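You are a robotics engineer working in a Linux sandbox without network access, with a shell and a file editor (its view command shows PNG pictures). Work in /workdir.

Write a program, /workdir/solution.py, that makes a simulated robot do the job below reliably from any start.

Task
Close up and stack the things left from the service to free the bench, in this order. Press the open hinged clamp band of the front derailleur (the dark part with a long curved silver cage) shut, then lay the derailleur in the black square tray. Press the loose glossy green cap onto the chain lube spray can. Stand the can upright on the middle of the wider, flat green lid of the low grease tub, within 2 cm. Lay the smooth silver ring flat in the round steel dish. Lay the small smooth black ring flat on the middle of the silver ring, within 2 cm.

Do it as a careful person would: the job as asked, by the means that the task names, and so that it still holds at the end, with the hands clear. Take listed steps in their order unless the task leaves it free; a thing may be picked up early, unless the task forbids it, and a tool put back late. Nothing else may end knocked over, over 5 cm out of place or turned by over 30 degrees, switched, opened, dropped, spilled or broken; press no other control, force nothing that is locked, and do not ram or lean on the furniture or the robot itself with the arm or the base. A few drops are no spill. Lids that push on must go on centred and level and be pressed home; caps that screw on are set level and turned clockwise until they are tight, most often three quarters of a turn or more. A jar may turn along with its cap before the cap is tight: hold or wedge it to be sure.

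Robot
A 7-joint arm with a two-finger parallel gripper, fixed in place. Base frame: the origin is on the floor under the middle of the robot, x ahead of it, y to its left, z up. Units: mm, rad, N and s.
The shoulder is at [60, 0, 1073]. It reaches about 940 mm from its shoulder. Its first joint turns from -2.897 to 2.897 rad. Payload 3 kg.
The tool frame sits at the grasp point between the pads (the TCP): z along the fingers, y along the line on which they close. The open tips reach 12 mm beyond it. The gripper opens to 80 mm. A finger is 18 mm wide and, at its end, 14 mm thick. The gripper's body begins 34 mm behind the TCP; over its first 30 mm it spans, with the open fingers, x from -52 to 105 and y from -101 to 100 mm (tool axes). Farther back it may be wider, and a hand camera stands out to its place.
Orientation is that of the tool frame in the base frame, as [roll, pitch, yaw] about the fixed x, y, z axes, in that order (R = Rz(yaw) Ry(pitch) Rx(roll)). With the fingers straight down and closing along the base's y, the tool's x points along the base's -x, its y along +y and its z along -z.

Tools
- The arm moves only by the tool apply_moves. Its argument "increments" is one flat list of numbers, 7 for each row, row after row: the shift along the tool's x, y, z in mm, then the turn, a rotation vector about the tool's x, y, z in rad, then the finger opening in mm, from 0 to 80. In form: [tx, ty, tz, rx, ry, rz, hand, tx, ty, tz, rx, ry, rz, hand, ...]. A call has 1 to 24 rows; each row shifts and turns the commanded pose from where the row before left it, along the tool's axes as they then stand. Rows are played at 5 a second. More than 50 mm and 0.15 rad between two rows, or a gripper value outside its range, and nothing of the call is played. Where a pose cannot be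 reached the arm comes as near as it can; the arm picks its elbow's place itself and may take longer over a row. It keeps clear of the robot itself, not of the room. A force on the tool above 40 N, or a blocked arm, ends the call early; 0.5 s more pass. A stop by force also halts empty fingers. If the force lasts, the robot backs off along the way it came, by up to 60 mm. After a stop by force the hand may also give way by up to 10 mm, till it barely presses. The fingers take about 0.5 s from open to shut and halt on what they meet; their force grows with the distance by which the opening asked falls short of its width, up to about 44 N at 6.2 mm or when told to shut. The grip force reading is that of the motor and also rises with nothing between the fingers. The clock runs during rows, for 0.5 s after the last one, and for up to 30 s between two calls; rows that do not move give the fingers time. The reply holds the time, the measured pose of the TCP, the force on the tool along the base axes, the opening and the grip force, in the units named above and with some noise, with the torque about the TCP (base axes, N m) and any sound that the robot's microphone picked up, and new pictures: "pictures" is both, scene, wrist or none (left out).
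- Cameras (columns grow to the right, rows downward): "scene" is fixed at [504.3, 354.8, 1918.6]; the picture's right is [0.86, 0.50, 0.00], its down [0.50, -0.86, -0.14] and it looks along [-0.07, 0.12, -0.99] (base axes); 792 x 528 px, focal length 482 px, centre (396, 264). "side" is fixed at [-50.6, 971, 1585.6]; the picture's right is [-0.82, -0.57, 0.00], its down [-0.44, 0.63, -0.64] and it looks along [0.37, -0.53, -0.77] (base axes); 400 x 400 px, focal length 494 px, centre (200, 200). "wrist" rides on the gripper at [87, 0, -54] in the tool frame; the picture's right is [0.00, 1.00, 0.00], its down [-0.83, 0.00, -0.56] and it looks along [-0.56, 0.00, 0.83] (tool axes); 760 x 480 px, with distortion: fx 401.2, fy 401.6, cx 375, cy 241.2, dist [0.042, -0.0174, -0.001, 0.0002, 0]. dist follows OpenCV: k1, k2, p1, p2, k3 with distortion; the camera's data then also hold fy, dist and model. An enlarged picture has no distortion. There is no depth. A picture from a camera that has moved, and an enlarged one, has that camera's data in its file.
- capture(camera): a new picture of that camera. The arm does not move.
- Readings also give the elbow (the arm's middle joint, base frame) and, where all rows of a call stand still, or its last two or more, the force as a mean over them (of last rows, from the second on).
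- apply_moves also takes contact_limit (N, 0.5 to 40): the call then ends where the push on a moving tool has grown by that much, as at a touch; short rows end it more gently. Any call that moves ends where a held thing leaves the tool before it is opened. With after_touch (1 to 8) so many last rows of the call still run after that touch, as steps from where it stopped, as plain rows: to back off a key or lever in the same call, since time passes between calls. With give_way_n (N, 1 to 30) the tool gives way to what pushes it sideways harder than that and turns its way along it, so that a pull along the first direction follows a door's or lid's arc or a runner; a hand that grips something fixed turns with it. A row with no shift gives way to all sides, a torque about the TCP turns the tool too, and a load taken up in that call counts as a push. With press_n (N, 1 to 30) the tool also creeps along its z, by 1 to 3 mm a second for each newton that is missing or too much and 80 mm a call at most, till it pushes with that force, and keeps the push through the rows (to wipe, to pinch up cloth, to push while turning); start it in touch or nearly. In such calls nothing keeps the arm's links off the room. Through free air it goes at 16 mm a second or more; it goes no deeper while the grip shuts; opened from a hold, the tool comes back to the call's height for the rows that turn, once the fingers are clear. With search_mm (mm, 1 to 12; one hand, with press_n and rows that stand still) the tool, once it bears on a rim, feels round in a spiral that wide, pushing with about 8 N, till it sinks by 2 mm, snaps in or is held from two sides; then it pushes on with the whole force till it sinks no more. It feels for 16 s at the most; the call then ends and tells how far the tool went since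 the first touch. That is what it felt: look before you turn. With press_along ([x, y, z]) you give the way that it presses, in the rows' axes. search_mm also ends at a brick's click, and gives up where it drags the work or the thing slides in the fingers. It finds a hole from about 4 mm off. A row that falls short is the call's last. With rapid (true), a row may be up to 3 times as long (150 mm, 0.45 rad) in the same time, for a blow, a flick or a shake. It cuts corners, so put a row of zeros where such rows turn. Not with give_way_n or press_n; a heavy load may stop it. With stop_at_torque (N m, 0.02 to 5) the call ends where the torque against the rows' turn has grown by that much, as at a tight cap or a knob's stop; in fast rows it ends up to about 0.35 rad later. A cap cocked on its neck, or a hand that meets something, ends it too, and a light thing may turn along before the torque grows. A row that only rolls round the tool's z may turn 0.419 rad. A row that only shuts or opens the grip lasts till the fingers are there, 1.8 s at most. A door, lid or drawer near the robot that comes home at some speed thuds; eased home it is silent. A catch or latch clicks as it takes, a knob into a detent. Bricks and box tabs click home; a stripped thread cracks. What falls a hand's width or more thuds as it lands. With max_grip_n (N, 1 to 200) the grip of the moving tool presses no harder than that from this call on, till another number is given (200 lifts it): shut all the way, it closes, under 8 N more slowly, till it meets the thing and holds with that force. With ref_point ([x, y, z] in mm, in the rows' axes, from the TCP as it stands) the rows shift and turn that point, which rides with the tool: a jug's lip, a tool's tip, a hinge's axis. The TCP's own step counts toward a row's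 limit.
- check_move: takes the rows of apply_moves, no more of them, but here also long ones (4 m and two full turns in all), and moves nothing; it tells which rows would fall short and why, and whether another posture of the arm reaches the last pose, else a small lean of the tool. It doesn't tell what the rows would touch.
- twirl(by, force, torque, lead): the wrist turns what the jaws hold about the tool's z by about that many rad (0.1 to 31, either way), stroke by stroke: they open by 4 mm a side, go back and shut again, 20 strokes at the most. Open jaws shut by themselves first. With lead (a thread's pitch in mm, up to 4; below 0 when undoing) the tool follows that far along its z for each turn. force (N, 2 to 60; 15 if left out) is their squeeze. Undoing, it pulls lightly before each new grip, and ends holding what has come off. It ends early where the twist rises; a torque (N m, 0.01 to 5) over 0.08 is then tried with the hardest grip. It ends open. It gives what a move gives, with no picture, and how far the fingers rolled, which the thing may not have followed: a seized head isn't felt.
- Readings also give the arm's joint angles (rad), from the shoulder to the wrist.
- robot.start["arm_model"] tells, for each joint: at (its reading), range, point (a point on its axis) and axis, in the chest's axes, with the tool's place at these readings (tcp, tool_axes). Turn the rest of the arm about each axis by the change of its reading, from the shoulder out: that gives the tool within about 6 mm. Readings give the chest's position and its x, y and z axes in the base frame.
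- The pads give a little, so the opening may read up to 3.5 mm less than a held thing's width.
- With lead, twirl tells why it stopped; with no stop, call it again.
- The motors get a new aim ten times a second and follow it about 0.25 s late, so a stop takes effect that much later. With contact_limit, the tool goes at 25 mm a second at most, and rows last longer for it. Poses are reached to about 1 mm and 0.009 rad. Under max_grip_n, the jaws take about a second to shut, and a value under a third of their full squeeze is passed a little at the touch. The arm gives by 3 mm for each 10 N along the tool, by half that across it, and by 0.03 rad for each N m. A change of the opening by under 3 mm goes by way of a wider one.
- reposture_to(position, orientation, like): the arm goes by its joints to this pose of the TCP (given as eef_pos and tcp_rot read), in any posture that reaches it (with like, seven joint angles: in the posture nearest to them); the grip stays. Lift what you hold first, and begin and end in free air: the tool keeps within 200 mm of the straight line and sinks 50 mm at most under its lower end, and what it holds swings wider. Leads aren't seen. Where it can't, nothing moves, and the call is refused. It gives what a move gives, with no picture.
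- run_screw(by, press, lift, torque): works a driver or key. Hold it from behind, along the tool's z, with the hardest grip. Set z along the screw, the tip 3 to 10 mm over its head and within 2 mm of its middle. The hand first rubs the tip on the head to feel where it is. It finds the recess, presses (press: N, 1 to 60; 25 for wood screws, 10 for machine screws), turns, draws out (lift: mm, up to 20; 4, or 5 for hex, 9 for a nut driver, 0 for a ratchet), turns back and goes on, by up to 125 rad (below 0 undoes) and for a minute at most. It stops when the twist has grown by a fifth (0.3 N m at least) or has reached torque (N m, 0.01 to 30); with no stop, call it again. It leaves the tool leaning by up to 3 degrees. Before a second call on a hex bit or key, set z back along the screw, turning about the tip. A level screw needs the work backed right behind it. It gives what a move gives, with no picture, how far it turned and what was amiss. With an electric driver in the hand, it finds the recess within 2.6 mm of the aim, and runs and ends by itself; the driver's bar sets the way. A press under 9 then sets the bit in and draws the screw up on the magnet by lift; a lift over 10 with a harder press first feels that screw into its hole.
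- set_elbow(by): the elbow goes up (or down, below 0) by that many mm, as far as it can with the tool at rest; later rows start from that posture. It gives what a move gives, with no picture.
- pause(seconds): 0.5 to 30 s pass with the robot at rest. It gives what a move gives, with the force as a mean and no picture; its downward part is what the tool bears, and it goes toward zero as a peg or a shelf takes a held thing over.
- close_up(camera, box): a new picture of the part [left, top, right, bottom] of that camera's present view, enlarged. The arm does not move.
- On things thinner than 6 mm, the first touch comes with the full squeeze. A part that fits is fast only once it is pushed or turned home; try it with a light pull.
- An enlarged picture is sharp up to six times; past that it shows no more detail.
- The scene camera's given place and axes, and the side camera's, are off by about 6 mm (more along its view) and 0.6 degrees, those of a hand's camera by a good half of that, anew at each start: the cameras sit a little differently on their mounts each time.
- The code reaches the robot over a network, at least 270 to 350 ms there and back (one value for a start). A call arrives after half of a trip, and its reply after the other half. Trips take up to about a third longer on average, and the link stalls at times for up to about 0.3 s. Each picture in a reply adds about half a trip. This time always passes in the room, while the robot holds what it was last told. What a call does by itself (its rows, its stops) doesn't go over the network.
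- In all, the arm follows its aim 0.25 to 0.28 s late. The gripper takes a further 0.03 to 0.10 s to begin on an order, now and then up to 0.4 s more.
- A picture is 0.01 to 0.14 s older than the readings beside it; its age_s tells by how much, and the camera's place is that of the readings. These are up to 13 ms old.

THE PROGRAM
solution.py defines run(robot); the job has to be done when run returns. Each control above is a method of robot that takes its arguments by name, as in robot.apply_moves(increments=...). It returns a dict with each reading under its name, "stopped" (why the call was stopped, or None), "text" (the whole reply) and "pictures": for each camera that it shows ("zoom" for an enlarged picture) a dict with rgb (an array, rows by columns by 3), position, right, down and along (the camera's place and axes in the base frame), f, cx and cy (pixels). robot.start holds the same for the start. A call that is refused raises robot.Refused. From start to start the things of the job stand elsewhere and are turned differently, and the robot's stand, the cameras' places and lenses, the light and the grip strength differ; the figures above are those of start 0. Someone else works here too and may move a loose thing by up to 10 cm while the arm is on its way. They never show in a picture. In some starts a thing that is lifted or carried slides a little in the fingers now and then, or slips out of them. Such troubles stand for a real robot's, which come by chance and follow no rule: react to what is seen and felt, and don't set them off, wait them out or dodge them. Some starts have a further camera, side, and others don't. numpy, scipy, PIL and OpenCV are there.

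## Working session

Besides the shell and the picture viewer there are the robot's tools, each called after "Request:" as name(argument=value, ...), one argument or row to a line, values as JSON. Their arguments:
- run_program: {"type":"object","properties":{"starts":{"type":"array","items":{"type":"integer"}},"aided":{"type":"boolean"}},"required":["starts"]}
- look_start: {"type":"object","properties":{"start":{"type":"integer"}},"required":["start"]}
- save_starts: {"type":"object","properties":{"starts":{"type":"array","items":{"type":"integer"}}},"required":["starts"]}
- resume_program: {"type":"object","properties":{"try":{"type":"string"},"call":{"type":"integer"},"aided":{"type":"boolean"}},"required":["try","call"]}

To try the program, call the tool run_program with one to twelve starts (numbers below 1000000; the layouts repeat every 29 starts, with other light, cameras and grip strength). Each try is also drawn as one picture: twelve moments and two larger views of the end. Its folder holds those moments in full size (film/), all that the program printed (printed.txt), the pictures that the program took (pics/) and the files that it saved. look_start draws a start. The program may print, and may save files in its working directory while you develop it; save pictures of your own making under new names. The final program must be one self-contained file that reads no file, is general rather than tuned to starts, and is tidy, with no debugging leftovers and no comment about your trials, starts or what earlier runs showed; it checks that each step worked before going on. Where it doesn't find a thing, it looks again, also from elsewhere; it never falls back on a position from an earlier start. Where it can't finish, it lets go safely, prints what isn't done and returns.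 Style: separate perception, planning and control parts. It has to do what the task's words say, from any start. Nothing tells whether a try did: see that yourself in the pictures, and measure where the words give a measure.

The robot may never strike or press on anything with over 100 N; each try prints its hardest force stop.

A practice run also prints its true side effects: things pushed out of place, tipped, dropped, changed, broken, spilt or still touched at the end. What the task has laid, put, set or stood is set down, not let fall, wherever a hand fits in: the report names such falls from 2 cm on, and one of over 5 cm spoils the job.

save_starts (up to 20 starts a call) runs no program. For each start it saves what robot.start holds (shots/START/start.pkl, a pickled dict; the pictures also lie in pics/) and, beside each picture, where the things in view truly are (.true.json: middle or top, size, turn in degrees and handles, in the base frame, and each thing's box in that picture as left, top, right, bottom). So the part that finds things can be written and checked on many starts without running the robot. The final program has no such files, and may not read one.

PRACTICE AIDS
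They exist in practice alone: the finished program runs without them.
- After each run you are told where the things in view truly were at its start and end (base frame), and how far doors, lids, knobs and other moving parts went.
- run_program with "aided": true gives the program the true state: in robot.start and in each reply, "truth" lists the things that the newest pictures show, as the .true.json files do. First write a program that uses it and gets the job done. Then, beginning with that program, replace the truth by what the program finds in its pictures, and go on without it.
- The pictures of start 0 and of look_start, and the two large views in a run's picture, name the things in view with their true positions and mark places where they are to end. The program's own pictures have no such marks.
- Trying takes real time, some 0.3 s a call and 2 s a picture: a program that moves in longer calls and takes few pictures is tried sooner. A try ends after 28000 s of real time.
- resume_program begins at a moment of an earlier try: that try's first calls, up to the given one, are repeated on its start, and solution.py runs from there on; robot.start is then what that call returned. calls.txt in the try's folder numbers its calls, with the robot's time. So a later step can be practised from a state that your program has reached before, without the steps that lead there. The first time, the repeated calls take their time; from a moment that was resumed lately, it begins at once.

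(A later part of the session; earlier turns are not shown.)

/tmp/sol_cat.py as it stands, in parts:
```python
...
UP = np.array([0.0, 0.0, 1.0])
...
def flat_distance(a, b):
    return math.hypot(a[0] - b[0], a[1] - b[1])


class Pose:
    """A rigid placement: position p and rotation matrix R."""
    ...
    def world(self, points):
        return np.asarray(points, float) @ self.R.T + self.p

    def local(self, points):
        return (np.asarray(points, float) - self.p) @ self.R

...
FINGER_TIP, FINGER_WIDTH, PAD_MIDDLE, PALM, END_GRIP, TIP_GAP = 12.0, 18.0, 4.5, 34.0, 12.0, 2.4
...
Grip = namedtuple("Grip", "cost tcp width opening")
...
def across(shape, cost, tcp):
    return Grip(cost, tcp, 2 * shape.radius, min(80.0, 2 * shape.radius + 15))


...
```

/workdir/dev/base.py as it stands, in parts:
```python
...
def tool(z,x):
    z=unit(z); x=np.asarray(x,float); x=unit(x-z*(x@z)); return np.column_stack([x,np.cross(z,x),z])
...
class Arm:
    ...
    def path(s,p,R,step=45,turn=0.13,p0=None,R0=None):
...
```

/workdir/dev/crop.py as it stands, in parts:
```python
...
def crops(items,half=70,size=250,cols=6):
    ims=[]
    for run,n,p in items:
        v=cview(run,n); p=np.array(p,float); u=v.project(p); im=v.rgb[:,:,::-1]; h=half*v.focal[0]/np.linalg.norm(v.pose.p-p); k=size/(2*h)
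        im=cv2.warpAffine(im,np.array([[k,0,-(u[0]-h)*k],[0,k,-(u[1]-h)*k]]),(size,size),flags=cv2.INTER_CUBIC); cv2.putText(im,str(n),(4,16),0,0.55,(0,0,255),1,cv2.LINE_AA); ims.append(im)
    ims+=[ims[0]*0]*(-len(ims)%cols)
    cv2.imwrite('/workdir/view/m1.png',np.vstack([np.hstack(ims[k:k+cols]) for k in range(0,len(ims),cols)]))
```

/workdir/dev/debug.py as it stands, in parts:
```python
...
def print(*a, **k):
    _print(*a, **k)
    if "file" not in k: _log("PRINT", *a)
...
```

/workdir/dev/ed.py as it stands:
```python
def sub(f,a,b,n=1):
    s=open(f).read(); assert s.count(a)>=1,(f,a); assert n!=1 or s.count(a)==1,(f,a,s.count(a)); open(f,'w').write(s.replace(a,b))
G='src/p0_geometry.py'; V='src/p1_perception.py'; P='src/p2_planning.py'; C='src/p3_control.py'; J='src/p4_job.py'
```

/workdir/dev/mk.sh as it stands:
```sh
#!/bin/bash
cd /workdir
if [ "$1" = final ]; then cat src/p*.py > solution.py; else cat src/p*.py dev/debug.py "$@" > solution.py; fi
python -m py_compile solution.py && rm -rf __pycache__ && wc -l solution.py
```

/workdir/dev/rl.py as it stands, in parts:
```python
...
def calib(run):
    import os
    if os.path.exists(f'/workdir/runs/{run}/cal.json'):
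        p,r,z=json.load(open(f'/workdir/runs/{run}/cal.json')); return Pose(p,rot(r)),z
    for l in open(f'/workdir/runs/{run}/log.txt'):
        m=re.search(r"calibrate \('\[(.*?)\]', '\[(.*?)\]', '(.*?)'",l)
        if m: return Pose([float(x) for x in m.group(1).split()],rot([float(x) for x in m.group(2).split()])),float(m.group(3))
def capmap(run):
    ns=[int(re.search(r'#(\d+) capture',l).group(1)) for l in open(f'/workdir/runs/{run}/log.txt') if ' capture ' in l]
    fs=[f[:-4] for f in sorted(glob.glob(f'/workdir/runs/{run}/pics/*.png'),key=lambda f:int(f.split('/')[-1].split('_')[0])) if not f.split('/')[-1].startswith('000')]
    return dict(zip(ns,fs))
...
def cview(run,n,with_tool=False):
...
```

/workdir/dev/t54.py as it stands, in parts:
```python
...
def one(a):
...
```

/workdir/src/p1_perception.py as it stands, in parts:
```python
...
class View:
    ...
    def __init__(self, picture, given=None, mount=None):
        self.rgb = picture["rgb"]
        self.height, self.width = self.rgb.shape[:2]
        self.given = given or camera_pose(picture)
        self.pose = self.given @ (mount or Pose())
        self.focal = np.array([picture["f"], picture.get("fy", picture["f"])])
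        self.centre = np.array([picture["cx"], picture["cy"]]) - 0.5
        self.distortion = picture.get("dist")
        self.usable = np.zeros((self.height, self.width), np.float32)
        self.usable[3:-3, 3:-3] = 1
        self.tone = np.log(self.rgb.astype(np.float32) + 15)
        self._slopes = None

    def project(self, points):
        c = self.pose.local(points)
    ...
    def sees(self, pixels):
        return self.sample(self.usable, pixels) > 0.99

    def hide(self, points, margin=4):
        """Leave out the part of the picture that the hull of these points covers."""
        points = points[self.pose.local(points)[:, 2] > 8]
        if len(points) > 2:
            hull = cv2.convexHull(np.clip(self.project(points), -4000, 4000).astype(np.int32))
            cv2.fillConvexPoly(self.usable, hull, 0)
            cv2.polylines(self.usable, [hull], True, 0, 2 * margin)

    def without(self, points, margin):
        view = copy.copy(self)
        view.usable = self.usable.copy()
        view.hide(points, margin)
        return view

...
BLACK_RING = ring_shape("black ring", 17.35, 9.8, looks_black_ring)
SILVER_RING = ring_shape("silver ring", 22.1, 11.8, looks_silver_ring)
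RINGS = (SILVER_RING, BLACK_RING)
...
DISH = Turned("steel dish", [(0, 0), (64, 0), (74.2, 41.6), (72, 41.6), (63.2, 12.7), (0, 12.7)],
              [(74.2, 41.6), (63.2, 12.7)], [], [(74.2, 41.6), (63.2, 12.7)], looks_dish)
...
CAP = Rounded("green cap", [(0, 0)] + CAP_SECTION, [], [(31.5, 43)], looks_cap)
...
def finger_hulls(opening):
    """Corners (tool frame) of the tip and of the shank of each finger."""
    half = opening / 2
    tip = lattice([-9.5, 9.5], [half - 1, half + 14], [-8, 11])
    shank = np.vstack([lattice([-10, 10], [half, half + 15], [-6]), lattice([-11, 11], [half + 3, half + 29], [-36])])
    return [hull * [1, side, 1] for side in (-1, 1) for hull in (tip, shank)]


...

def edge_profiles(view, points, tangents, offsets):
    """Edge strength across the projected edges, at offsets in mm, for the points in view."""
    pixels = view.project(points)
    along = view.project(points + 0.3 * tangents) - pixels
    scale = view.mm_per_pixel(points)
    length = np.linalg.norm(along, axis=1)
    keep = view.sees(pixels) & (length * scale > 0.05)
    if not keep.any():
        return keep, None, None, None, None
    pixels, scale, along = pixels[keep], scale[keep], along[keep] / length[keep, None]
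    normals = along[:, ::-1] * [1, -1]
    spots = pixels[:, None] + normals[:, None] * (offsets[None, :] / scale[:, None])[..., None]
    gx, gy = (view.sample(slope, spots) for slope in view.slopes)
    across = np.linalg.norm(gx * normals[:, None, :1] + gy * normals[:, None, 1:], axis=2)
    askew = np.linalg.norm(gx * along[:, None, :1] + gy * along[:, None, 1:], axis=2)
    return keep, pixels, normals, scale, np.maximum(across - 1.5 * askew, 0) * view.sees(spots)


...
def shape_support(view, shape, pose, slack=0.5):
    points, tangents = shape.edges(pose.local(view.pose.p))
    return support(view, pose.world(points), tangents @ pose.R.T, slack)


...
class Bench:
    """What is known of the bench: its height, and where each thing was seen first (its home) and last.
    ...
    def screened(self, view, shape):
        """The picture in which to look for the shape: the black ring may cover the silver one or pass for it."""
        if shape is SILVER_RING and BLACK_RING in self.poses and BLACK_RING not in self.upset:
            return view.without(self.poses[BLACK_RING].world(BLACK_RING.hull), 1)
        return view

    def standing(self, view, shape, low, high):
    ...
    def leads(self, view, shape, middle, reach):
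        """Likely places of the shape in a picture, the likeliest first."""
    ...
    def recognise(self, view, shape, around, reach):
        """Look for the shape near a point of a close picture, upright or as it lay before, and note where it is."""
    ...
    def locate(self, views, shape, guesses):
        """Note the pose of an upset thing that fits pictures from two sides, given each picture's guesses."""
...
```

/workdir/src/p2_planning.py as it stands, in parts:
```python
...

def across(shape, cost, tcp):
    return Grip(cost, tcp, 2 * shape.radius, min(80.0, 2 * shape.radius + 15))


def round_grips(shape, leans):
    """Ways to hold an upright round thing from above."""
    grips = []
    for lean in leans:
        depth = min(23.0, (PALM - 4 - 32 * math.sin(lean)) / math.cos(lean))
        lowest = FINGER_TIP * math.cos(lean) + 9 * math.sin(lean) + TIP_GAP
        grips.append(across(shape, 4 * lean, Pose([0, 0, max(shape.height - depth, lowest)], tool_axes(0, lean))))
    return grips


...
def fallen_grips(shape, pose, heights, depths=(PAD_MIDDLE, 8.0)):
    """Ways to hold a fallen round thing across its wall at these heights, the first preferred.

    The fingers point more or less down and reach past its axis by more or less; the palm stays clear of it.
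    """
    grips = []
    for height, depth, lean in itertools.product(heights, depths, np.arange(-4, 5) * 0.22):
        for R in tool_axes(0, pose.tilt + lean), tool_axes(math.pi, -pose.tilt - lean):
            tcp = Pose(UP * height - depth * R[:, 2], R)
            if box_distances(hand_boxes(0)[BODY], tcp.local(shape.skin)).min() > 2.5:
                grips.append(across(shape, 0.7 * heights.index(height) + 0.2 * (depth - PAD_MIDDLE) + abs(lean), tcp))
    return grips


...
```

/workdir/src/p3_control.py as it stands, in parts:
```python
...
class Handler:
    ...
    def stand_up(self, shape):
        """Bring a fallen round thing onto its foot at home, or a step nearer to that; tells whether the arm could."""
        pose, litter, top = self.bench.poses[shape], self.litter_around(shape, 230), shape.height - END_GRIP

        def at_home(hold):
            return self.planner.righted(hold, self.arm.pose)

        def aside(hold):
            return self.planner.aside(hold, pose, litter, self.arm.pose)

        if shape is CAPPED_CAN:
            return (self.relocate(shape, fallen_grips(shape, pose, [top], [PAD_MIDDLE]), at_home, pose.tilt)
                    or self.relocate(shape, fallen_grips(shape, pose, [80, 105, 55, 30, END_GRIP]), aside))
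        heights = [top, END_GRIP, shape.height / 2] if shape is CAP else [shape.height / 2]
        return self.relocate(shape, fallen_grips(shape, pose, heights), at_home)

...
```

```bash
cd /workdir && python - <<'E'
import sys; sys.path.insert(0,'dev')
from ed import *
sub(P,'''def across(shape, cost, tcp):
    return Grip(cost, tcp, 2 * shape.radius, min(80.0, 2 * shape.radius + 15))
''','''def across(shape, cost, tcp, play=15.0):
    return Grip(cost, tcp, 2 * shape.radius, min(80.0, 2 * shape.radius + play))
''')
sub(P,'''    grips = []
    for height, depth, lean in itertools.product(heights, depths, np.arange(-4, 5) * 0.22):''','''    grips, play = [], 8.0 if shape in RINGS else 15.0
    for height, depth, lean in itertools.product(heights, depths, np.arange(-4, 5) * 0.22):''')
sub(P,'''                grips.append(across(shape, 0.7 * heights.index(height) + 0.2 * (depth - PAD_MIDDLE) + abs(lean), tcp))
''','''                cost = 0.7 * heights.index(height) + 0.2 * (depth - PAD_MIDDLE) + abs(lean)
                grips.append(across(shape, cost, tcp, play))
''')
sub(C,'''        heights = [top, END_GRIP, shape.height / 2] if shape is CAP else [shape.height / 2]
''','''        middle = shape.height / 2
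        heights = [top, END_GRIP, middle] if shape is CAP else [middle, shape.height, shape.height + 4]
''')
E
dev/mk.sh dev/x_slip.py; cat dev/sum.py; cat dev/lib.py | head -30
```

```text
2089 solution.py
import sys,re,glob,os
for pat in sys.argv[1:]:
  for d in sorted(glob.glob('/workdir/runs/%s*'%pat)):
    print('==',d.split('/')[-1]); last=''; prev=None; cnt=0; nre=0
    for l in open(d+'/log.txt'):
        l=l.rstrip(); m=re.search(r'#\d+',l)
        if m: last=m.group()
        show=any(k in l for k in ('PRINT','NOT','STOP','TRUTH-','calibrate','reach','LOCATED'))
        if 'heard' in l and 'snap' not in l: show=True
        if ' seen ' in l and 'NOT' not in l:
            mt=float(re.search(r'match (\S+)',l).group(1)); e=re.search(r'err \[(\S+) (\S+)\]',l)
            show|= mt<0.7 or bool(e and abs(complex(float(e.group(1)),float(e.group(2))))>3.5)
        if ' held ' in l and 'shift' in l:
            v=[float(x) for x in re.search(r'shift \[(.*?)\]',l).group(1).split()]; t=float(re.search(r'turn (\S+)',l).group(1))
            show|= max(map(abs,v))>3 or t>0.05 or float(l.split()[-1])<0.5
        if ' plan ' in l and False: show=True
        if 'All steps are done' in l: show=False
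        if 'calibrate' in l and abs(float(l.split("'")[-2])-759.6)<1.0: show=False
        if 'band truth' in l: pass
        if 'gear tray' in l and 'TRUTH' in l and '763.0]' in l: show=False
        if 'band truth' in l and last and int(last[1:])>42 and float(l.split()[-1])>2: show=True
        if '   band ' in l and 'truth' not in l and not l.endswith((' 0',' 5')): show=True
        m=re.search(r'HELD true-tool \[(.*?)\] true-belief \[(.*?)\] tilt (\d+)/(\d+)',l)
        if m:
            cur=[float(x) for x in m.group(1).split()]+[float(m.group(3))-float(m.group(4))]
            if prev and max(abs(a-b) for a,b in zip(cur,prev))>2.5 and 'touch' not in l: show=True
            prev=cur
        elif re.match(r' *\d+ #\d+ apply',l): prev=None
        if 'set_e' in l or 'repos' in l: nre+=1
        if show and cnt<int(os.environ.get('N',25)): cnt+=1; print(last.ljust(5),re.sub(r' +',' ',re.sub(r'q \[.*?\]','',l))[:230])
import glob,json,pickle,sys,time
_src=''.join(open(f).read() for f in sorted(glob.glob('/workdir/src/p*.py')))
open('/tmp/sol_cat.py','w').write(_src)
exec(compile(_src,'/tmp/sol_cat.py','exec'))
from mont import mont
def pic(path):
    d=json.load(open(path+'.json')); d['rgb']=np.ascontiguousarray(cv2.imread(path+'.png')[:,:,::-1]); return d
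def pkl(run,n):
    return list(pickle.load(open(f'/workdir/runs/{run}/{n}.pkl','rb'))['pictures'].values())[0]
def draw(view,items,crop=None,size=None):
    im=np.ascontiguousarray(view.rgb[:,:,::-1]).copy(); k=1
    allp=[]
    for shape,pose in items:
        P,_=shape.edges(pose.local(view.pose.p)); allp.append(view.project(pose.world(P)))
    o=np.zeros(2)
    if crop and allp:
        a=np.vstack(allp); c=(a.min(0)+a.max(0))/2; h=max((a.max(0)-a.min(0)).max()*crop/2,20); o=c-h; k=size/(2*h)
        im=cv2.warpAffine(im,np.array([[k,0,-o[0]*k],[0,k,-o[1]*k]]),(size,size),flags=cv2.INTER_CUBIC)
    for uv in allp:
        for u,v in (uv-o)*k:
            if abs(u)<1e4 and abs(v)<1e4: cv2.circle(im,(int(round(u*16)),int(round(v*16))),12,(0,0,255),-1,cv2.LINE_AA,4)
    return im
```

Request:
run_program(
  starts=[1,7,20],
  aided=true,
)

```text
start 1: the program ran to its end; ended at 571 s after 179 calls; force stops 0; side effects: none; picture: runs/053_start1/film.png
truly, at the start (base frame, mm): derailleur clamp band middle [412.0, -450.0, 798.0], turned to 100.0 degrees (shut 0.0, open 100.0); front derailleur middle [417.0, -494.0, 778.0], turned -137.0 degrees; gear tray top [310.0, -693.0, 763.0], turned 40.0 degrees; chain lube can middle [940.0, -6.0, 841.0], turned 137.0 degrees; grease tub lid middle [781.0, -202.0, 802.0], turned -135.0 degrees; headset cup middle [506.0, -420.0, 766.0], turned 17.0 degrees; parts dish top [598.0, -288.0, 774.0], turned 174.0 degrees; headset spacer middle [556.0, -466.0, 765.0], turned 21.0 degrees
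truly, at the end (base frame, mm): derailleur clamp band middle [412.0, -450.0, 798.0], turned to 100.0 degrees (shut 0.0, open 100.0); front derailleur middle [417.0, -494.0, 778.0], turned -137.0 degrees; gear tray top [310.0, -693.0, 763.0], turned 40.0 degrees; chain lube can middle [940.0, -6.0, 841.0], turned 137.0 degrees; grease tub lid middle [781.0, -202.0, 802.0], turned -135.0 degrees; headset cup middle [598.0, -289.0, 780.0], turned -78.0 degrees; parts dish top [598.0, -288.0, 774.0], turned 174.0 degrees; headset spacer middle [597.0, -289.0, 791.0], turned 37.0 degrees; steel parts dish middle [598.0, -288.0, 781.0], turned 174.0 degrees; lid middle [672.0, -120.0, 783.0], turned -135.0 degrees; grease tub middle [781.0, -202.0, 782.0], turned -135.0 degrees; left pedal middle [750.0, -424.0, 772.0], turned -123.0 degrees; left pedal spindle middle [719.0, -471.0, 772.0], turned to -0.0 degrees (shut 0.0, open 360.0); worn brake pad middle [660.0, -508.0, 765.0], turned -145.0 degrees; new brake pad middle [701.0, -551.0, 765.0], turned -136.0 degrees; derailleur cage middle [382.0, -506.0, 802.0], slid to -0.0 (shut 0.0, open 12.0)
truly, parts that move: derailleur clamp band turns from 0 (shut) to 100 (open) degrees: 100 at the start, 100 to 100 on the way, 100 at the end; left pedal spindle turns from 0 (shut) to 360 (open) degrees: -0 at the start, -0 to -0 on the way, -0 at the end; derailleur cage slides from 0 (shut) to 12 (open) mm: -0 at the start, -0 to -0 on the way, -0 at the end; right pedal spindle turns from 0 (shut) to 360 (open) degrees: -0 at the start, -0 to -0 on the way, -0 at the end; derailleur cable arm turns from 0 (shut) to 25 (open) degrees: -0 at the start, -0 to -0 on the way, -0 at the end; bell lever turns from 0 (shut) to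 20 (open) degrees: -0 at the start, -0 to -0 on the way, -0 at the end; lamp key slides from 0 (shut) to 2 (open) mm: -0 at the start, -0 to -0 on the way, -0 at the end; kickstand foot slides from 0 (shut) to 40 (open) mm: 0 at the start, 0 to 0 on the way, 0 at the end
lay the silver ring in the dish: deliberate slip at height 103
lay the silver ring in the dish: deliberate slip at height 103
lay the black ring on the silver ring: deliberate slip at height 93
lay the black ring on the silver ring: deliberate slip at height 97
All steps are done.

start 7: the program ran to its end; ended at 604 s after 190 calls; force stops 0; side effects: none; picture: runs/053_start7/film.png
truly, at the start (base frame, mm): derailleur clamp band middle [580.0, 504.0, 798.0], turned to 100.0 degrees (shut 0.0, open 100.0); front derailleur middle [539.0, 487.0, 778.0], turned 151.0 degrees; gear tray top [703.0, 403.0, 763.0], turned 148.0 degrees; chain lube can middle [102.0, 868.0, 841.0], turned -33.0 degrees; grease tub lid middle [202.0, 781.0, 802.0], turned -45.0 degrees; headset cup middle [424.0, 402.0, 766.0], turned -135.0 degrees; parts dish top [293.0, 633.0, 774.0], turned -45.0 degrees; headset spacer middle [346.0, 496.0, 765.0], turned 90.0 degrees; derailleur cable arm middle [471.0, 431.0, 798.0], turned to -0.0 degrees (shut 0.0, open 25.0)
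truly, at the end (base frame, mm): derailleur clamp band middle [580.0, 504.0, 798.0], turned to 100.0 degrees (shut 0.0, open 100.0); front derailleur middle [539.0, 487.0, 778.0], turned 151.0 degrees; gear tray top [703.0, 403.0, 763.0], turned 148.0 degrees; chain lube can middle [102.0, 868.0, 841.0], turned -33.0 degrees; grease tub lid middle [202.0, 781.0, 802.0], turned -45.0 degrees; headset cup middle [293.0, 633.0, 780.0], turned -126.0 degrees; parts dish top [293.0, 633.0, 774.0], turned -45.0 degrees; headset spacer middle [293.0, 634.0, 791.0], turned 108.0 degrees; steel parts dish middle [293.0, 633.0, 781.0], turned -45.0 degrees; lid middle [120.0, 672.0, 783.0], turned -45.0 degrees; grease tub middle [202.0, 781.0, 782.0], turned -45.0 degrees; left pedal middle [424.0, 750.0, 772.0], turned -33.0 degrees; left pedal spindle middle [471.0, 719.0, 772.0], turned to -0.0 degrees (shut 0.0, open 360.0); worn brake pad middle [508.0, 660.0, 765.0], turned -55.0 degrees; derailleur cage middle [517.0, 517.0, 802.0], slid to -0.0 (shut 0.0, open 12.0); derailleur cable arm middle [471.0, 431.0, 798.0], turned to -0.0 degrees (shut 0.0, open 25.0)
truly, parts that move: derailleur clamp band turns from 0 (shut) to 100 (open) degrees: 100 at the start, 100 to 100 on the way, 100 at the end; derailleur cable arm turns from 0 (shut) to 25 (open) degrees: -0 at the start, -0 to -0 on the way, -0 at the end; derailleur cage slides from 0 (shut) to 12 (open) mm: -0 at the start, -0 to -0 on the way, -0 at the end; left pedal spindle turns from 0 (shut) to 360 (open) degrees: -0 at the start, -0 to -0 on the way, -0 at the end; right pedal spindle turns from 0 (shut) to 360 (open) degrees: -0 at the start, -0 to -0 on the way, -0 at the end; bell lever turns from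 0 (shut) to 20 (open) degrees: -0 at the start, -0 to -0 on the way, -0 at the end
lay the silver ring in the dish: deliberate slip at height 102
lay the silver ring in the dish: deliberate slip at height 104
lay the silver ring in the dish: deliberate slip at height 102
lay the black ring on the silver ring: deliberate slip at height 94
lay the black ring on the silver ring: deliberate slip at height 97
All steps are done.

start 20: the program ran to its end; ended at 2571 s after 539 calls; force stops 0; side effects: none; picture: runs/053_start20/film.png
truly, at the start (base frame, mm): derailleur clamp band middle [549.0, 399.0, 798.0], turned to 100.0 degrees (shut 0.0, open 100.0); front derailleur middle [581.0, 430.0, 778.0], turned -8.0 degrees; gear tray top [739.0, 325.0, 763.0], turned -41.0 degrees; chain lube can middle [49.0, 690.0, 841.0], turned 146.0 degrees; grease tub lid middle [237.0, 746.0, 802.0], turned -45.0 degrees; headset cup middle [481.0, 542.0, 766.0], turned 149.0 degrees; parts dish top [357.0, 599.0, 774.0], turned 34.0 degrees; headset spacer middle [407.0, 374.0, 765.0], turned 54.0 degrees; lid middle [155.0, 636.0, 783.0], turned -45.0 degrees; steel parts dish middle [357.0, 599.0, 781.0], turned 34.0 degrees; grease tub middle [237.0, 746.0, 782.0], turned -45.0 degrees
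truly, at the end (base frame, mm): derailleur clamp band middle [549.0, 399.0, 798.0], turned to 100.0 degrees (shut 0.0, open 100.0); front derailleur middle [581.0, 430.0, 778.0], turned -8.0 degrees; gear tray top [739.0, 325.0, 763.0], turned -41.0 degrees; chain lube can middle [49.0, 690.0, 841.0], turned 146.0 degrees; grease tub lid middle [237.0, 746.0, 802.0], turned -45.0 degrees; headset cup middle [436.0, 570.0, 783.0], turned 80.0 degrees; parts dish top [357.0, 600.0, 774.0], turned 35.0 degrees; headset spacer middle [407.0, 374.0, 765.0], turned 54.0 degrees
truly, parts that move: derailleur clamp band turns from 0 (shut) to 100 (open) degrees: 100 at the start, 100 to 100 on the way, 100 at the end; derailleur cage slides from 0 (shut) to 12 (open) mm: -0 at the start, -0 to -0 on the way, -0 at the end; derailleur cable arm turns from 0 (shut) to 25 (open) degrees: -0 at the start, -0 to -0 on the way, -0 at the end; left pedal spindle turns from 0 (shut) to 360 (open) degrees: -0 at the start, -0 to -0 on the way, -0 at the end; bell lever turns from 0 (shut) to 20 (open) degrees: -0 at the start, -0 to -0 on the way, -0 at the end; right pedal spindle turns from 0 (shut) to 360 (open) degrees: -0 at the start, -0 to -0 on the way, -0 at the end; lamp key slides from 0 (shut) to 2 (open) mm: -0 at the start, -0 to -0 on the way, -0 at the end; kickstand foot slides from 0 (shut) to 40 (open) mm: 0 at the start, 0 to 0 on the way, 0 at the end
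lay the silver ring in the dish: deliberate slip at height 104
lay the silver ring in the dish: deliberate slip at height 105
lay the silver ring in the dish: deliberate slip at height 103
Stopping: the silver ring was not found
Not done: lay the silver ring in the dish; lay the black ring on the silver ring
```

```bash
cd /workdir && N=40 python dev/sum.py 053_start20; grep -n "leads silver" runs/053_start20/log.txt | tail -40 | head -20; cat dev/rl.py dev/crop.py
```

```text
== 053_start20
#3     52 #3 set_e 0 t36 [350.5 359.1 1024.3] F [0.2 0.1 -0.8] op 80.2 out of reach, approached as far as the arm can: row 1
#54    135 #54 apply 6 t143 [391.7 591.1 864.3] F [0.6 0.2 0.7] op 79.7 | HELD true-tool [-70 -25 89] true-belief [54 -28 -89] tilt 0/1
#56    136 PRINT lay the silver ring in the dish: deliberate slip at height 104
#63    180 LOCATED silver ring [446.1 563.0 766.3] tilt 0 stands match [0.70 0.86] base 309 true [446.0, 563.0, 766.0] tilt 0
#68    197 NOT seen silver ring
#68    198 NOT seen silver ring
#72    204 NOT seen silver ring
#81    246 LOCATED silver ring [444.2 562.7 770.9] tilt 22 match [0.72 0.66] base 401 true [446.0, 563.0, 766.0] tilt 0
#86    255 NOT seen silver ring
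#89    260 seen silver ring [442.2 564.3 765.4] yaw -14 tilt 22 match 0.66 share 1.00 err [-3.8 1.3]
#93    267 NOT seen silver ring
#102   278 #102 apply 5 t305 [379.9 597.1 865.4] F [0.6 0.4 0.2] op 79.7 | HELD true-tool [-113 -38 81] true-belief [96 -39 -90] tilt 180/2
#104   280 PRINT lay the silver ring in the dish: deliberate slip at height 105
#111   330 LOCATED silver ring [476.1 558.3 766.3] tilt 0 stands match [0.92 0.93] base 350 true [476.0, 558.0, 766.0] tilt 180
#128   353 #128 apply 7 t387 [371.6 596.9 863.6] F [-0.8 -0.2 -0.4] op 79.7 | HELD true-tool [65 25 81] true-belief [65 -27 -71] tilt 90/0
#130   355 PRINT lay the silver ring in the dish: deliberate slip at height 103
#140   417 NOT located silver ring true [436.0, 570.0, 783.0] tilt 90
#148   462 NOT located silver ring true [436.0, 570.0, 783.0] tilt 90
#163   535 #163 set_e 0 t573 [432.8 673.6 1027.1] F [0.1 -0.2 -0.8] op 0.2 out of reach, approached as far as the arm can: row 1
#166   547 NOT located silver ring true [436.0, 570.0, 783.0] tilt 90
#177   588 NOT located silver ring true [436.0, 570.0, 783.0] tilt 90
#192   691 NOT located silver ring true [436.0, 570.0, 783.0] tilt 90
#201   725 NOT located silver ring true [436.0, 570.0, 783.0] tilt 90
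#209   764 NOT located silver ring true [436.0, 570.0, 783.0] tilt 90
#212   823 #212 set_e 0 t843 [-514.8 337.7 1024.8] F [-0.6 0.5 -0.2] op 0.2 out of reach, approached as far as the arm can: row 1
#217   870 #217 set_e 0 t879 [-516.3 336.2 1025.5] F [-0.4 0.4 0.2] op 0.2 out of reach, approached as far as the arm can: row 1
#227   914 NOT located silver ring true [436.0, 570.0, 783.0] tilt 90
#236   957 #236 set_e 0 t985 [100.9 752.5 1032.0] F [-0.1 0.2 0.2] op 0.2 out of reach, approached as far as the arm can: row 1
#243   997 LOCATED silver ring [-24.5 644.0 817.7] tilt 49 match [0.69 0.84] base 451 true [436.0, 570.0, 783.0] tilt 90
#251   1012 NOT seen silver ring
#259   1053 NOT located silver ring true [436.0, 570.0, 783.0] tilt 90
#268   1104 NOT located silver ring true [436.0, 570.0, 783.0] tilt 90
#286   1212 NOT located silver ring true [436.0, 570.0, 783.0] tilt 90
#299   1320 NOT located silver ring true [436.0, 570.0, 783.0] tilt 90
#307   1425 #307 set_e 0 t1391 [-551.7 317.0 1023.5] F [0.3 -0.4 0.2] op 0.2 out of reach, approached as far as the arm can: row 1
#312   1472 #312 set_e 0 t1427 [-550.8 316.3 1025.4] F [0.1 -0.8 0.1] op 0.2 out of reach, approached as far as the arm can: row 1
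#323   1513 NOT located silver ring true [436.0, 570.0, 783.0] tilt 90
#326   1519 #326 set_e 0 t1491 [524.6 -303.0 1025.0] F [-0.2 -0.2 0.9] op 0.2 out of reach, approached as far as the arm can: row 1
#333   1553 #333 set_e 0 t1531 [105.8 753.3 1022.4] F [-1.0 0.1 0.1] op 0.2 out of reach, approached as far as the arm can: row 1
#341   1591 LOCATED silver ring [-24.8 644.1 817.1] tilt 52 match [0.68 0.76] base 451 true [436.0, 570.0, 783.0] tilt 90
506: 1754    leads silver ring
512: 1782    leads silver ring [16 689]1.17 [16 689]1.16
516: 1808    leads silver ring [-100 687]1.20 [-100 687]1.18 [-136 631]1.15
520: 1831    leads silver ring
522: 1856    leads silver ring [-80 602]1.33 [-80 602]1.32 [27 723]1.32
526: 1877    leads silver ring
529: 1897    leads silver ring
533: 1921    leads silver ring [31 792]1.33 [31 792]1.32 [27 773]1.21
539: 1937    leads silver ring
542: 1985    leads silver ring [-816 -724]1.40 [-863 -784]1.37 [-823 -731]1.36
550: 2023    leads silver ring [25 731]1.37 [621 546]1.27 [616 549]1.25
558: 2056    leads silver ring [-62 693]1.35 [-61 693]1.34 [33 718]1.12
563: 2068    leads silver ring
571: 2089    leads silver ring [557 651]1.25 [620 553]1.19 [620 553]1.19
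578: 2110    leads silver ring [516 696]1.10 [516 696]1.10
583: 2133    leads silver ring [457 655]1.15 [458 655]1.14
585: 2179    leads silver ring [-745 -584]1.29 [-748 -587]1.28 [695 629]1.26
589: 2214    leads silver ring [579 628]1.26 [578 628]1.26 [558 728]1.18
594: 2232    leads silver ring [576 672]1.10
609: 2268    leads silver ring [306 837]1.13 [306 837]1.12 [65 665]1.10
from lib import *
import re
def calib(run):
    import os
    if os.path.exists(f'/workdir/runs/{run}/cal.json'):
        p,r,z=json.load(open(f'/workdir/runs/{run}/cal.json')); return Pose(p,rot(r)),z
    for l in open(f'/workdir/runs/{run}/log.txt'):
        m=re.search(r"calibrate \('\[(.*?)\]', '\[(.*?)\]', '(.*?)'",l)
        if m: return Pose([float(x) for x in m.group(1).split()],rot([float(x) for x in m.group(2).split()])),float(m.group(3))
def capmap(run):
    ns=[int(re.search(r'#(\d+) capture',l).group(1)) for l in open(f'/workdir/runs/{run}/log.txt') if ' capture ' in l]
    fs=[f[:-4] for f in sorted(glob.glob(f'/workdir/runs/{run}/pics/*.png'),key=lambda f:int(f.split('/')[-1].split('_')[0])) if not f.split('/')[-1].startswith('000')]
    return dict(zip(ns,fs))
def run_cam(run):
    from truth import start
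    d=pic(f'/workdir/runs/{run}/pics/000_wrist'); s=int(run.split('start')[1])
    m=[re.search(r'camera \[(.*?)\] \[(.*?)\]',l) for l in open(f'/workdir/runs/{run}/log.txt') if ' camera [' in l]
    if m: return Pose([float(x) for x in m[0].group(1).split()],rot([float(x) for x in m[0].group(2).split()]))
def cview(run,n,with_tool=False):
    f=capmap(run)[n]; d=pic(f)
    if not f.endswith('wrist'): return View(d)
    cam=run_cam(run); given=tool=None
    if cam:
        l=[l for l in open(f'/workdir/runs/{run}/log.txt') if f'#{n} capture' in l][0]
        tool=Pose([float(x) for x in re.search(r'eef \[(.*?)\]',l).group(1).split()],camera_pose(d).R@cam.R.T); given=tool@cam
    v=View(d,given,calib(run)[0]); v.tool=tool
    return v
from rl import *
def crops(items,half=70,size=250,cols=6):
    ims=[]
    for run,n,p in items:
        v=cview(run,n); p=np.array(p,float); u=v.project(p); im=v.rgb[:,:,::-1]; h=half*v.focal[0]/np.linalg.norm(v.pose.p-p); k=size/(2*h)
        im=cv2.warpAffine(im,np.array([[k,0,-(u[0]-h)*k],[0,k,-(u[1]-h)*k]]),(size,size),flags=cv2.INTER_CUBIC); cv2.putText(im,str(n),(4,16),0,0.55,(0,0,255),1,cv2.LINE_AA); ims.append(im)
    ims+=[ims[0]*0]*(-len(ims)%cols)
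    cv2.imwrite('/workdir/view/m1.png',np.vstack([np.hstack(ims[k:k+cols]) for k in range(0,len(ims),cols)]))
```

View /workdir/runs/053_start20/film.png

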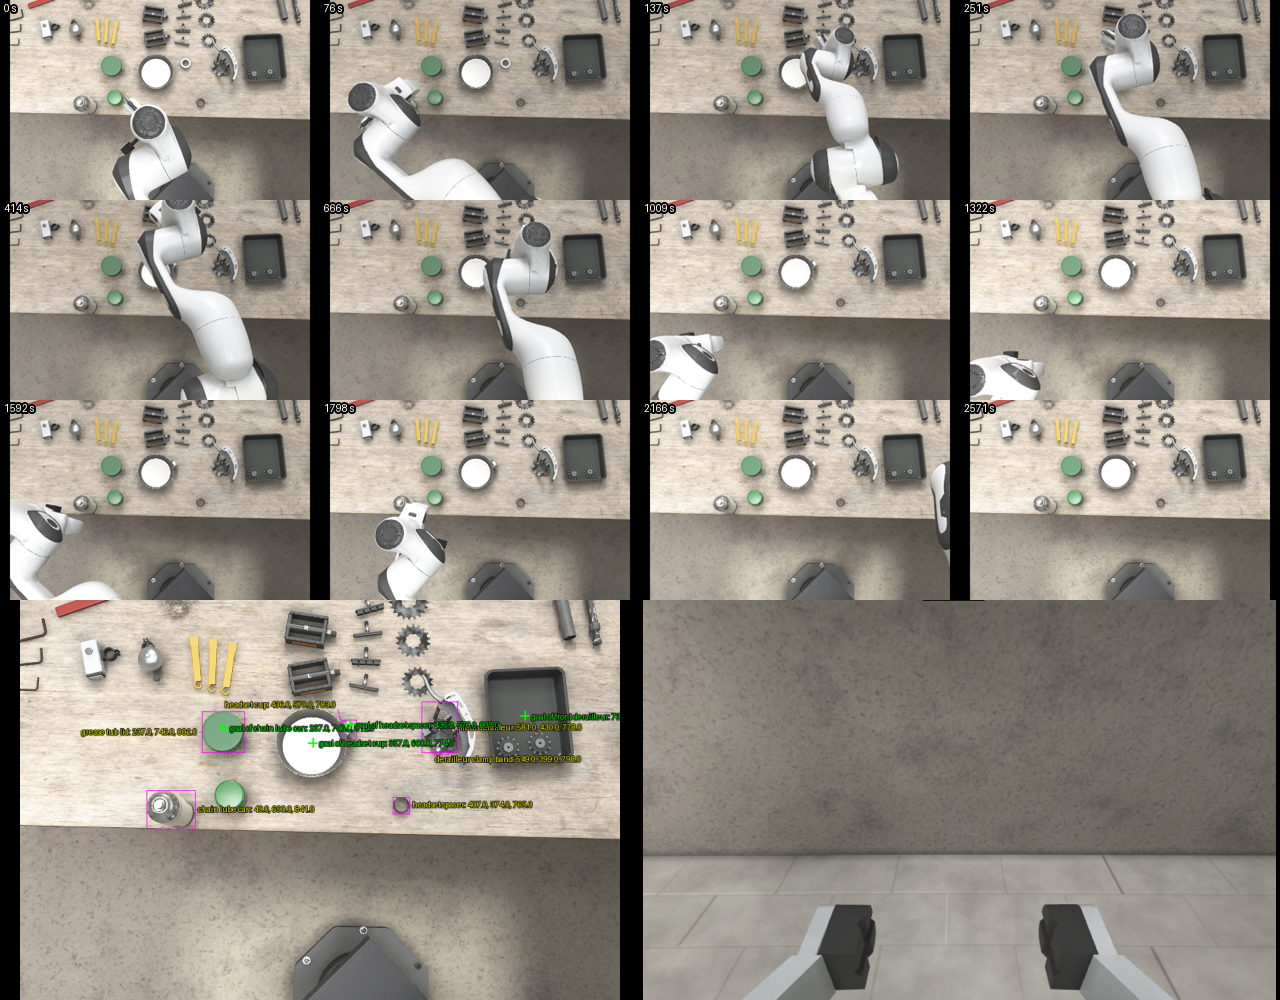

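```bash
cd /workdir && sed -n '/#130/,/#180/p' runs/053_start20/log.txt | grep -v "apply\|plan" | cut -c1-200 | head -60; cd dev && cat > t58.py <<'E'
from crop import *
run='053_start20'
ns=[n for n in capmap(run) if 130<n<215 and capmap(run)[n].endswith('wrist')]
print(ns)
crops([(run,n,[436,570,783]) for n in ns[:18]],half=60,size=230)
E
python t58.py
```

```text
  355 PRINT lay the silver ring in the dish: deliberate slip at height 103
  356 #131 pause  0  t394 [371.7 596.8 863.4] F [-0.9 -0.7 -1.1] op 0.2 q [0.9 0.6 0.2 1.7 -0.2 0.8 -1.9]  | HELD true-tool [65 24 81] true-belief [65 -27 -71] tilt 90/0
  358 #133 capture wrist eef [371.4 594.9 1025.6]
  373    leads silver ring [431 712]1.20 [431 712]1.20 [409 567]1.15
  380 #136 capture wrist eef [446.9 598.2 1025.6]
  398    leads silver ring [431 571]1.35 [431 571]1.35 [430 712]1.12
  407 #140 capture wrist eef [364.9 568.0 1025.8]
  413    leads silver ring
  417    NOT located silver ring true [436.0, 570.0, 783.0] tilt 90
  425 #144 capture wrist eef [515.6 597.8 1025.6]
  441    leads silver ring [430 570]1.37 [430 571]1.37 [472 714]1.14
  451 #148 capture wrist eef [363.1 568.6 1024.9]
  459    leads silver ring [432 570]1.13 [432 570]1.13
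  462    NOT located silver ring true [436.0, 570.0, 783.0] tilt 90
  471 #152 repos  0  t509 [403.3 655.5 1026.4] F [0.6 0.3 0.0] op 0.2 q [1.1 0.5 0.1 1.6 -0.2 0.8 -2.7]  
  473 #154 capture wrist eef [401.9 656.5 1025.5]
  496    leads silver ring [576 653]1.20 [556 659]1.19 [428 709]1.16
  507 #157 repos  0  t542 [262.2 655.5 1025.1] F [0.2 -0.3 0.1] op 0.2 q [1.3 0.5 0.0 1.5 -0.0 1.1 1.3]  
  508 #159 capture wrist eef [261.3 656.3 1024.7]
  526    leads silver ring [435 671]1.22 [435 670]1.22 [435 714]1.20
  535 #163 set_e  0  t573 [432.8 673.6 1027.1] F [0.1 -0.2 -0.8] op 0.2 q [0.8 0.6 0.4 1.4 -0.4 0.9 -2.7]  out of reach, approached as far as the arm can: row 1 
  536 #164 repos  0  t574 [432.6 673.6 1027.1] F [0.8 -0.6 0.1] op 0.2 q [1.0 0.6 0.0 1.4 -0.1 0.9 -2.8]  
  537 #166 capture wrist eef [433.1 673.0 1024.6]
  544    leads silver ring [431 715]1.18 [432 715]1.18 [431 714]1.13
  547    NOT located silver ring true [436.0, 570.0, 783.0] tilt 90
  555 #170 repos  0  t599 [227.8 577.1 1024.4] F [0.6 -0.7 -0.1] op 0.2 q [1.3 0.2 0.0 1.9 -0.0 1.0 1.0]  
  557 #172 capture wrist eef [228.1 576.7 1025.6]
  569    leads silver ring [437 715]1.29 [194 728]1.13 [194 728]1.11
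  577 #175 repos  0  t625 [434.2 716.6 1027.0] F [0.3 -0.2 0.1] op 0.2 q [1.1 0.8 0.0 1.1 -0.1 1.0 -2.7]  
  579 #177 capture wrist eef [433.5 716.2 1026.1]
  584    leads silver ring [431 715]1.16 [478 714]1.14 [451 744]1.11
  588    NOT located silver ring true [436.0, 570.0, 783.0] tilt 90
[133, 136, 140, 144, 148, 154, 159, 166, 172, 177, 181, 185, 189, 192, 196, 201, 204, 209, 214]
```

View /workdir/view/m1.png

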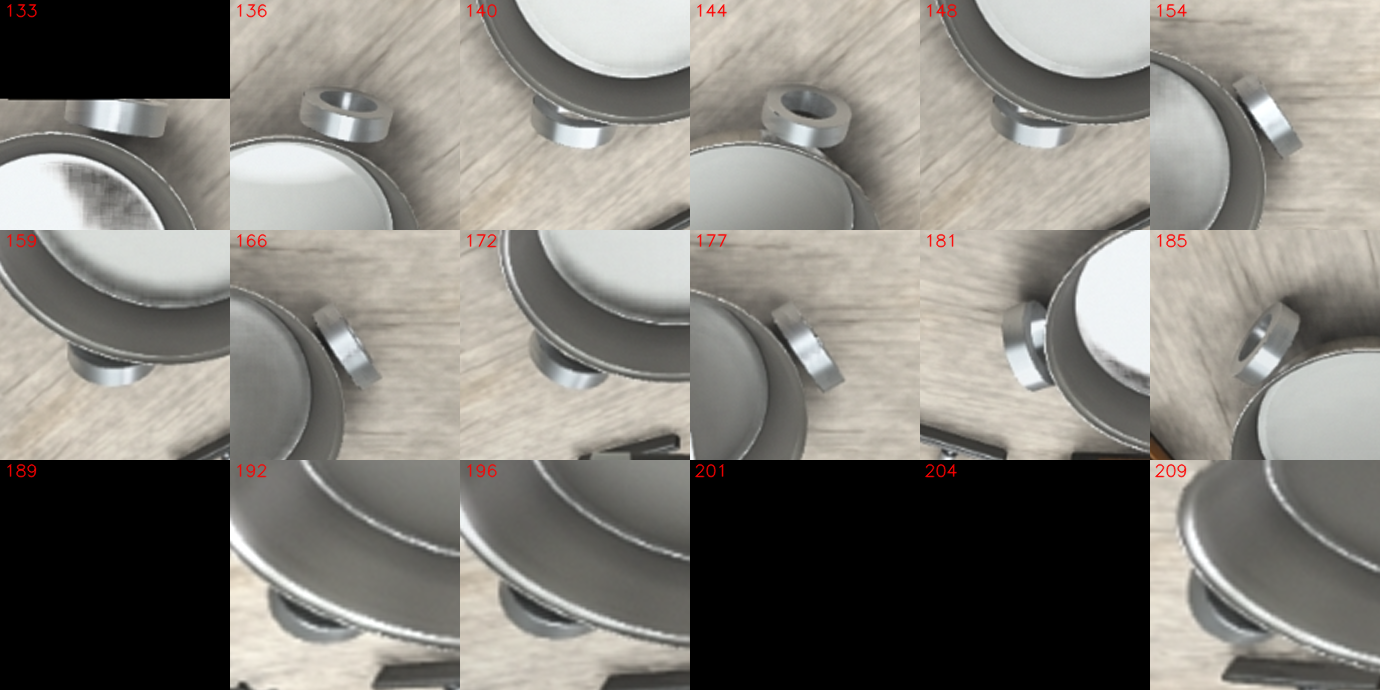

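```bash
cd /workdir && python - <<'E'
import sys; sys.path.insert(0,'dev')
from ed import *
sub(V,'''        self._slopes = None

    def project''','''        self.dish, self._slopes = None, None  # The dish's pose, where its wall is to be reckoned with.

    def project''')
sub(V,'''def edge_profiles(view, points, tangents, offsets):
''','''def behind_dish_wall(view, points):
    """Which points lie on one side of the dish's wall while the sight line passes its rim on the other."""
    points, eye = view.dish.local(points), view.dish.local(view.pose.p)
    at_rim = points + (eye - points) * (DISH.height - points[:, 2:]) / (eye[2] - points[:, 2:])
    within, over = np.hypot(*points.T[:2]) < 54 + 0.48 * points[:, 2], np.hypot(*at_rim.T[:2]) < DISH.radius
    return (points[:, 2] < DISH.height) & (within != over)


def edge_profiles(view, points, tangents, offsets):
''')
sub(V,'''    keep = view.sees(pixels) & (length * scale > 0.05)
''','''    keep = view.sees(pixels) & (length * scale > 0.05)
    if view.dish is not None:
        keep &= ~behind_dish_wall(view, points)
''')
sub(V,'''        """The picture in which to look for the shape: the black ring may cover the silver one or pass for it."""
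        if shape is SILVER_RING and BLACK_RING in self.poses and BLACK_RING not in self.upset:
            return view.without(self.poses[BLACK_RING].world(BLACK_RING.hull), 1)
        return view
''','''        """The picture in which to look for the shape: the dish may hide a ring, and the black one the silver one."""
        if shape in RINGS:
            view = copy.copy(view)
            view.dish = self.poses.get(DISH)
        if shape is SILVER_RING and BLACK_RING in self.poses and BLACK_RING not in self.upset:
            view = view.without(self.poses[BLACK_RING].world(BLACK_RING.hull), 1)
        return view
''')
E
sed -n '/#63 /,/#100 /p' runs/053_start20/log.txt | grep -v "apply\|plan" | cut -c1-160 | head -40; grep -n "seen steel dish" runs/053_start20/log.txt | tail -2; cat dev/t54.py | head -30
```

```text
  169 #63 capture wrist eef [527.8 564.3 1026.5]
  174    leads silver ring [446 563]1.68 [455 563]1.44 [455 563]1.44
  180    LOCATED silver ring [446.1 563.0 766.3] tilt 0 stands match [0.70 0.86] base 309 true [446.0, 563.0, 766.0] tilt 0
  182    seen steel dish [355.0 599.1 760.4] yaw 0 tilt 0 match 0.93 share 0.93 err [-2.0 0.1]
  184    seen silver ring [446.4 563.1 760.4] yaw 0 tilt 0 match 0.86 share 1.00 err [0.4 0.1]
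  185    grip silver ring 4 ('[0.0 0.0 15.6]', 'rel 0.15', 'w 44')
  195 #68 capture wrist eef [446.4 563.5 831.1]
  197    NOT seen silver ring
  198    NOT seen silver ring
  202 #72 capture wrist eef [364.5 562.9 1024.7]
  204    NOT seen silver ring
  211 #77 capture wrist eef [589.0 523.2 1025.6]
  228    leads silver ring [447 562]1.42 [458 557]1.36 [458 557]1.35
  237 #81 capture wrist eef [364.5 560.5 1024.9]
  242    leads silver ring [445 563]1.28 [436 563]1.26 [437 563]1.24
  246    LOCATED silver ring [444.2 562.7 770.9] tilt 22  match [0.72 0.66] base 401 true [446.0, 563.0, 766.0] tilt 0
  254 #86 capture wrist eef [447.0 562.0 835.7]
  255    NOT seen silver ring
  259 #89 capture wrist eef [362.2 561.8 1025.4]
  260    seen silver ring [442.2 564.3 765.4] yaw -14 tilt 22 match 0.66 share 1.00 err [-3.8 1.3]
  265 #93 capture wrist eef [447.7 563.1 835.3]
  267    NOT seen silver ring
164:  336    seen steel dish [356.9 599.8 760.4] yaw 0 tilt 0 match 0.98 share 1.00 err [-0.1 -0.2]
339: 1006    seen steel dish [356.6 600.0 760.4] yaw 0 tilt 0 match 0.97 share 1.00 err [-0.4 -0.0]
from rl import *
from multiprocessing import Pool
import os
def one(a):
    run,n,shape,true=a; shape=globals()[shape]; v=cview(run,n)
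    if v.distortion is not None:
        for h in finger_hulls(0): v.hide(v.tool.world(h))
    B=Bench(); B.height=calib(run)[1]; B.upset={shape}; t=time.time()
    fixed=v.distortion is None
    L=B.leads(v,shape,np.array([60,0,1073.]) if fixed else np.array(true)+[20,-30,0],950 if fixed else 170)
    def err(s): return np.linalg.norm(np.cross(unit(s.middle-v.pose.p),np.array(true)-v.pose.p))
    return '%s %d %.1fs '%(run,n,time.time()-t)+' | '.join('%s%.2f t%.0f s%.2f'%('*' if err(s)<6 else '',s.match,math.degrees(s.pose.tilt),np.median(brightness(v,s.pose,circle((RING_BORE+shape.radius)/2,shape.height/2,30)))/np.percentile(brightness(v,Pose(s.pose.p),disc(90,0)),70)) for s in L[:8])
jobs=[('051_start7',n,'SILVER_RING',[357,570,783]) for n in (104,109,112,116,119,120,122,126,128,132)]
for run,true in (('051_start1',[596,-319,786]),('051_start9',[355,574,785]),('051_start13',[377,637,787]),('051_start16',[302,533,786])):
    jobs+=[(run,n,'BLACK_RING',true) for n in list(capmap(run))[-2:]]
with Pool(os.cpu_count()) as p:
    for r in p.map(one,jobs): print(r)
```

```bash
cd /workdir/dev && cat > t59.py <<'E'
from rl import *
run='053_start20'
def vw(n,op=0):
    v=cview(run,n)
    for h in finger_hulls(op): v.hide(v.tool.world(h))
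    return v
for a,b,true in ((136,140,[436,570,783]),(144,148,[436,570,783]),(77,81,[446,563,766])):
    B=Bench(); B.height=calib(run)[1]; B.upset={SILVER_RING}; B.poses[DISH]=Pose([356.8,599.8,760.4]); true=np.array(true,float)
    va,vb=vw(a),vw(b)
    la=[s for s in B.leads(va,SILVER_RING,true,170) if flat_distance(s.middle,true)<22]; lb=B.leads(vb,SILVER_RING,la[0].middle,50)
    print([round(s.match,2) for s in la],[(round(s.match,2),round(s.share,2)) for s in lb])
    p=B.locate([va,vb],SILVER_RING,[la[:4],lb[:3]])
    print(a,b,p and (p.world(UP*5.9).round(1),math.degrees(p.tilt),[np.round(shape_support(B.screened(v,SILVER_RING),SILVER_RING,p),2) for v in (va,vb)]))
for n in (68,72,86,89):
    B=Bench(); B.height=calib(run)[1]; B.poses[DISH]=Pose([355,599.1,760.4]); B.homes[SILVER_RING]=B.poses[SILVER_RING]=Pose([446.4,563.1,760.4]); v=vw(n,59)
    p=B.recognise(v,SILVER_RING,B.poses[SILVER_RING].p,130)
    print(n,p and p.p.round(1),np.round(shape_support(B.screened(v,SILVER_RING),SILVER_RING,B.poses[SILVER_RING]),2),np.round(shape_support(v,SILVER_RING,B.poses[SILVER_RING]),2))
from crop import crops
crops([(run,n,[446,563,766]) for n in (63,68,72,77,81,86)],half=60,size=230)
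E
python t59.py
```

```text
[np.float64(0.75), np.float64(0.74)] [(np.float64(0.79), np.float64(0.62)), (np.float64(0.76), np.float64(0.62))]
136 140 (array([436.8, 569.5, 781.8]), 90.64473453422146, [array([0.74, 1.  ]), array([0.79, 0.57])])
[np.float64(0.77), np.float64(0.77)] [(np.float64(0.78), np.float64(0.57)), (np.float64(0.77), np.float64(0.56))]
144 148 None
[np.float64(0.78), np.float64(0.69), np.float64(0.68)] [(np.float64(0.87), np.float64(0.61)), (np.float64(0.83), np.float64(0.64)), (np.float64(0.82), np.float64(0.65))]
77 81 (array([446.7, 561.8, 766.3]), 0.0, [array([0.78, 1.  ]), array([0.86, 0.65])])
68 [446.  562.7 760.4] [0.77 0.59] [0.46 1.  ]
72 [445.5 563.3 760.4] [0.85 0.63] [0.61 1.  ]
86 [446.3 563.  760.4] [0.81 0.87] [0.74 1.  ]
89 [444.8 563.1 760.4] [0.85 0.63] [0.61 1.  ]
```

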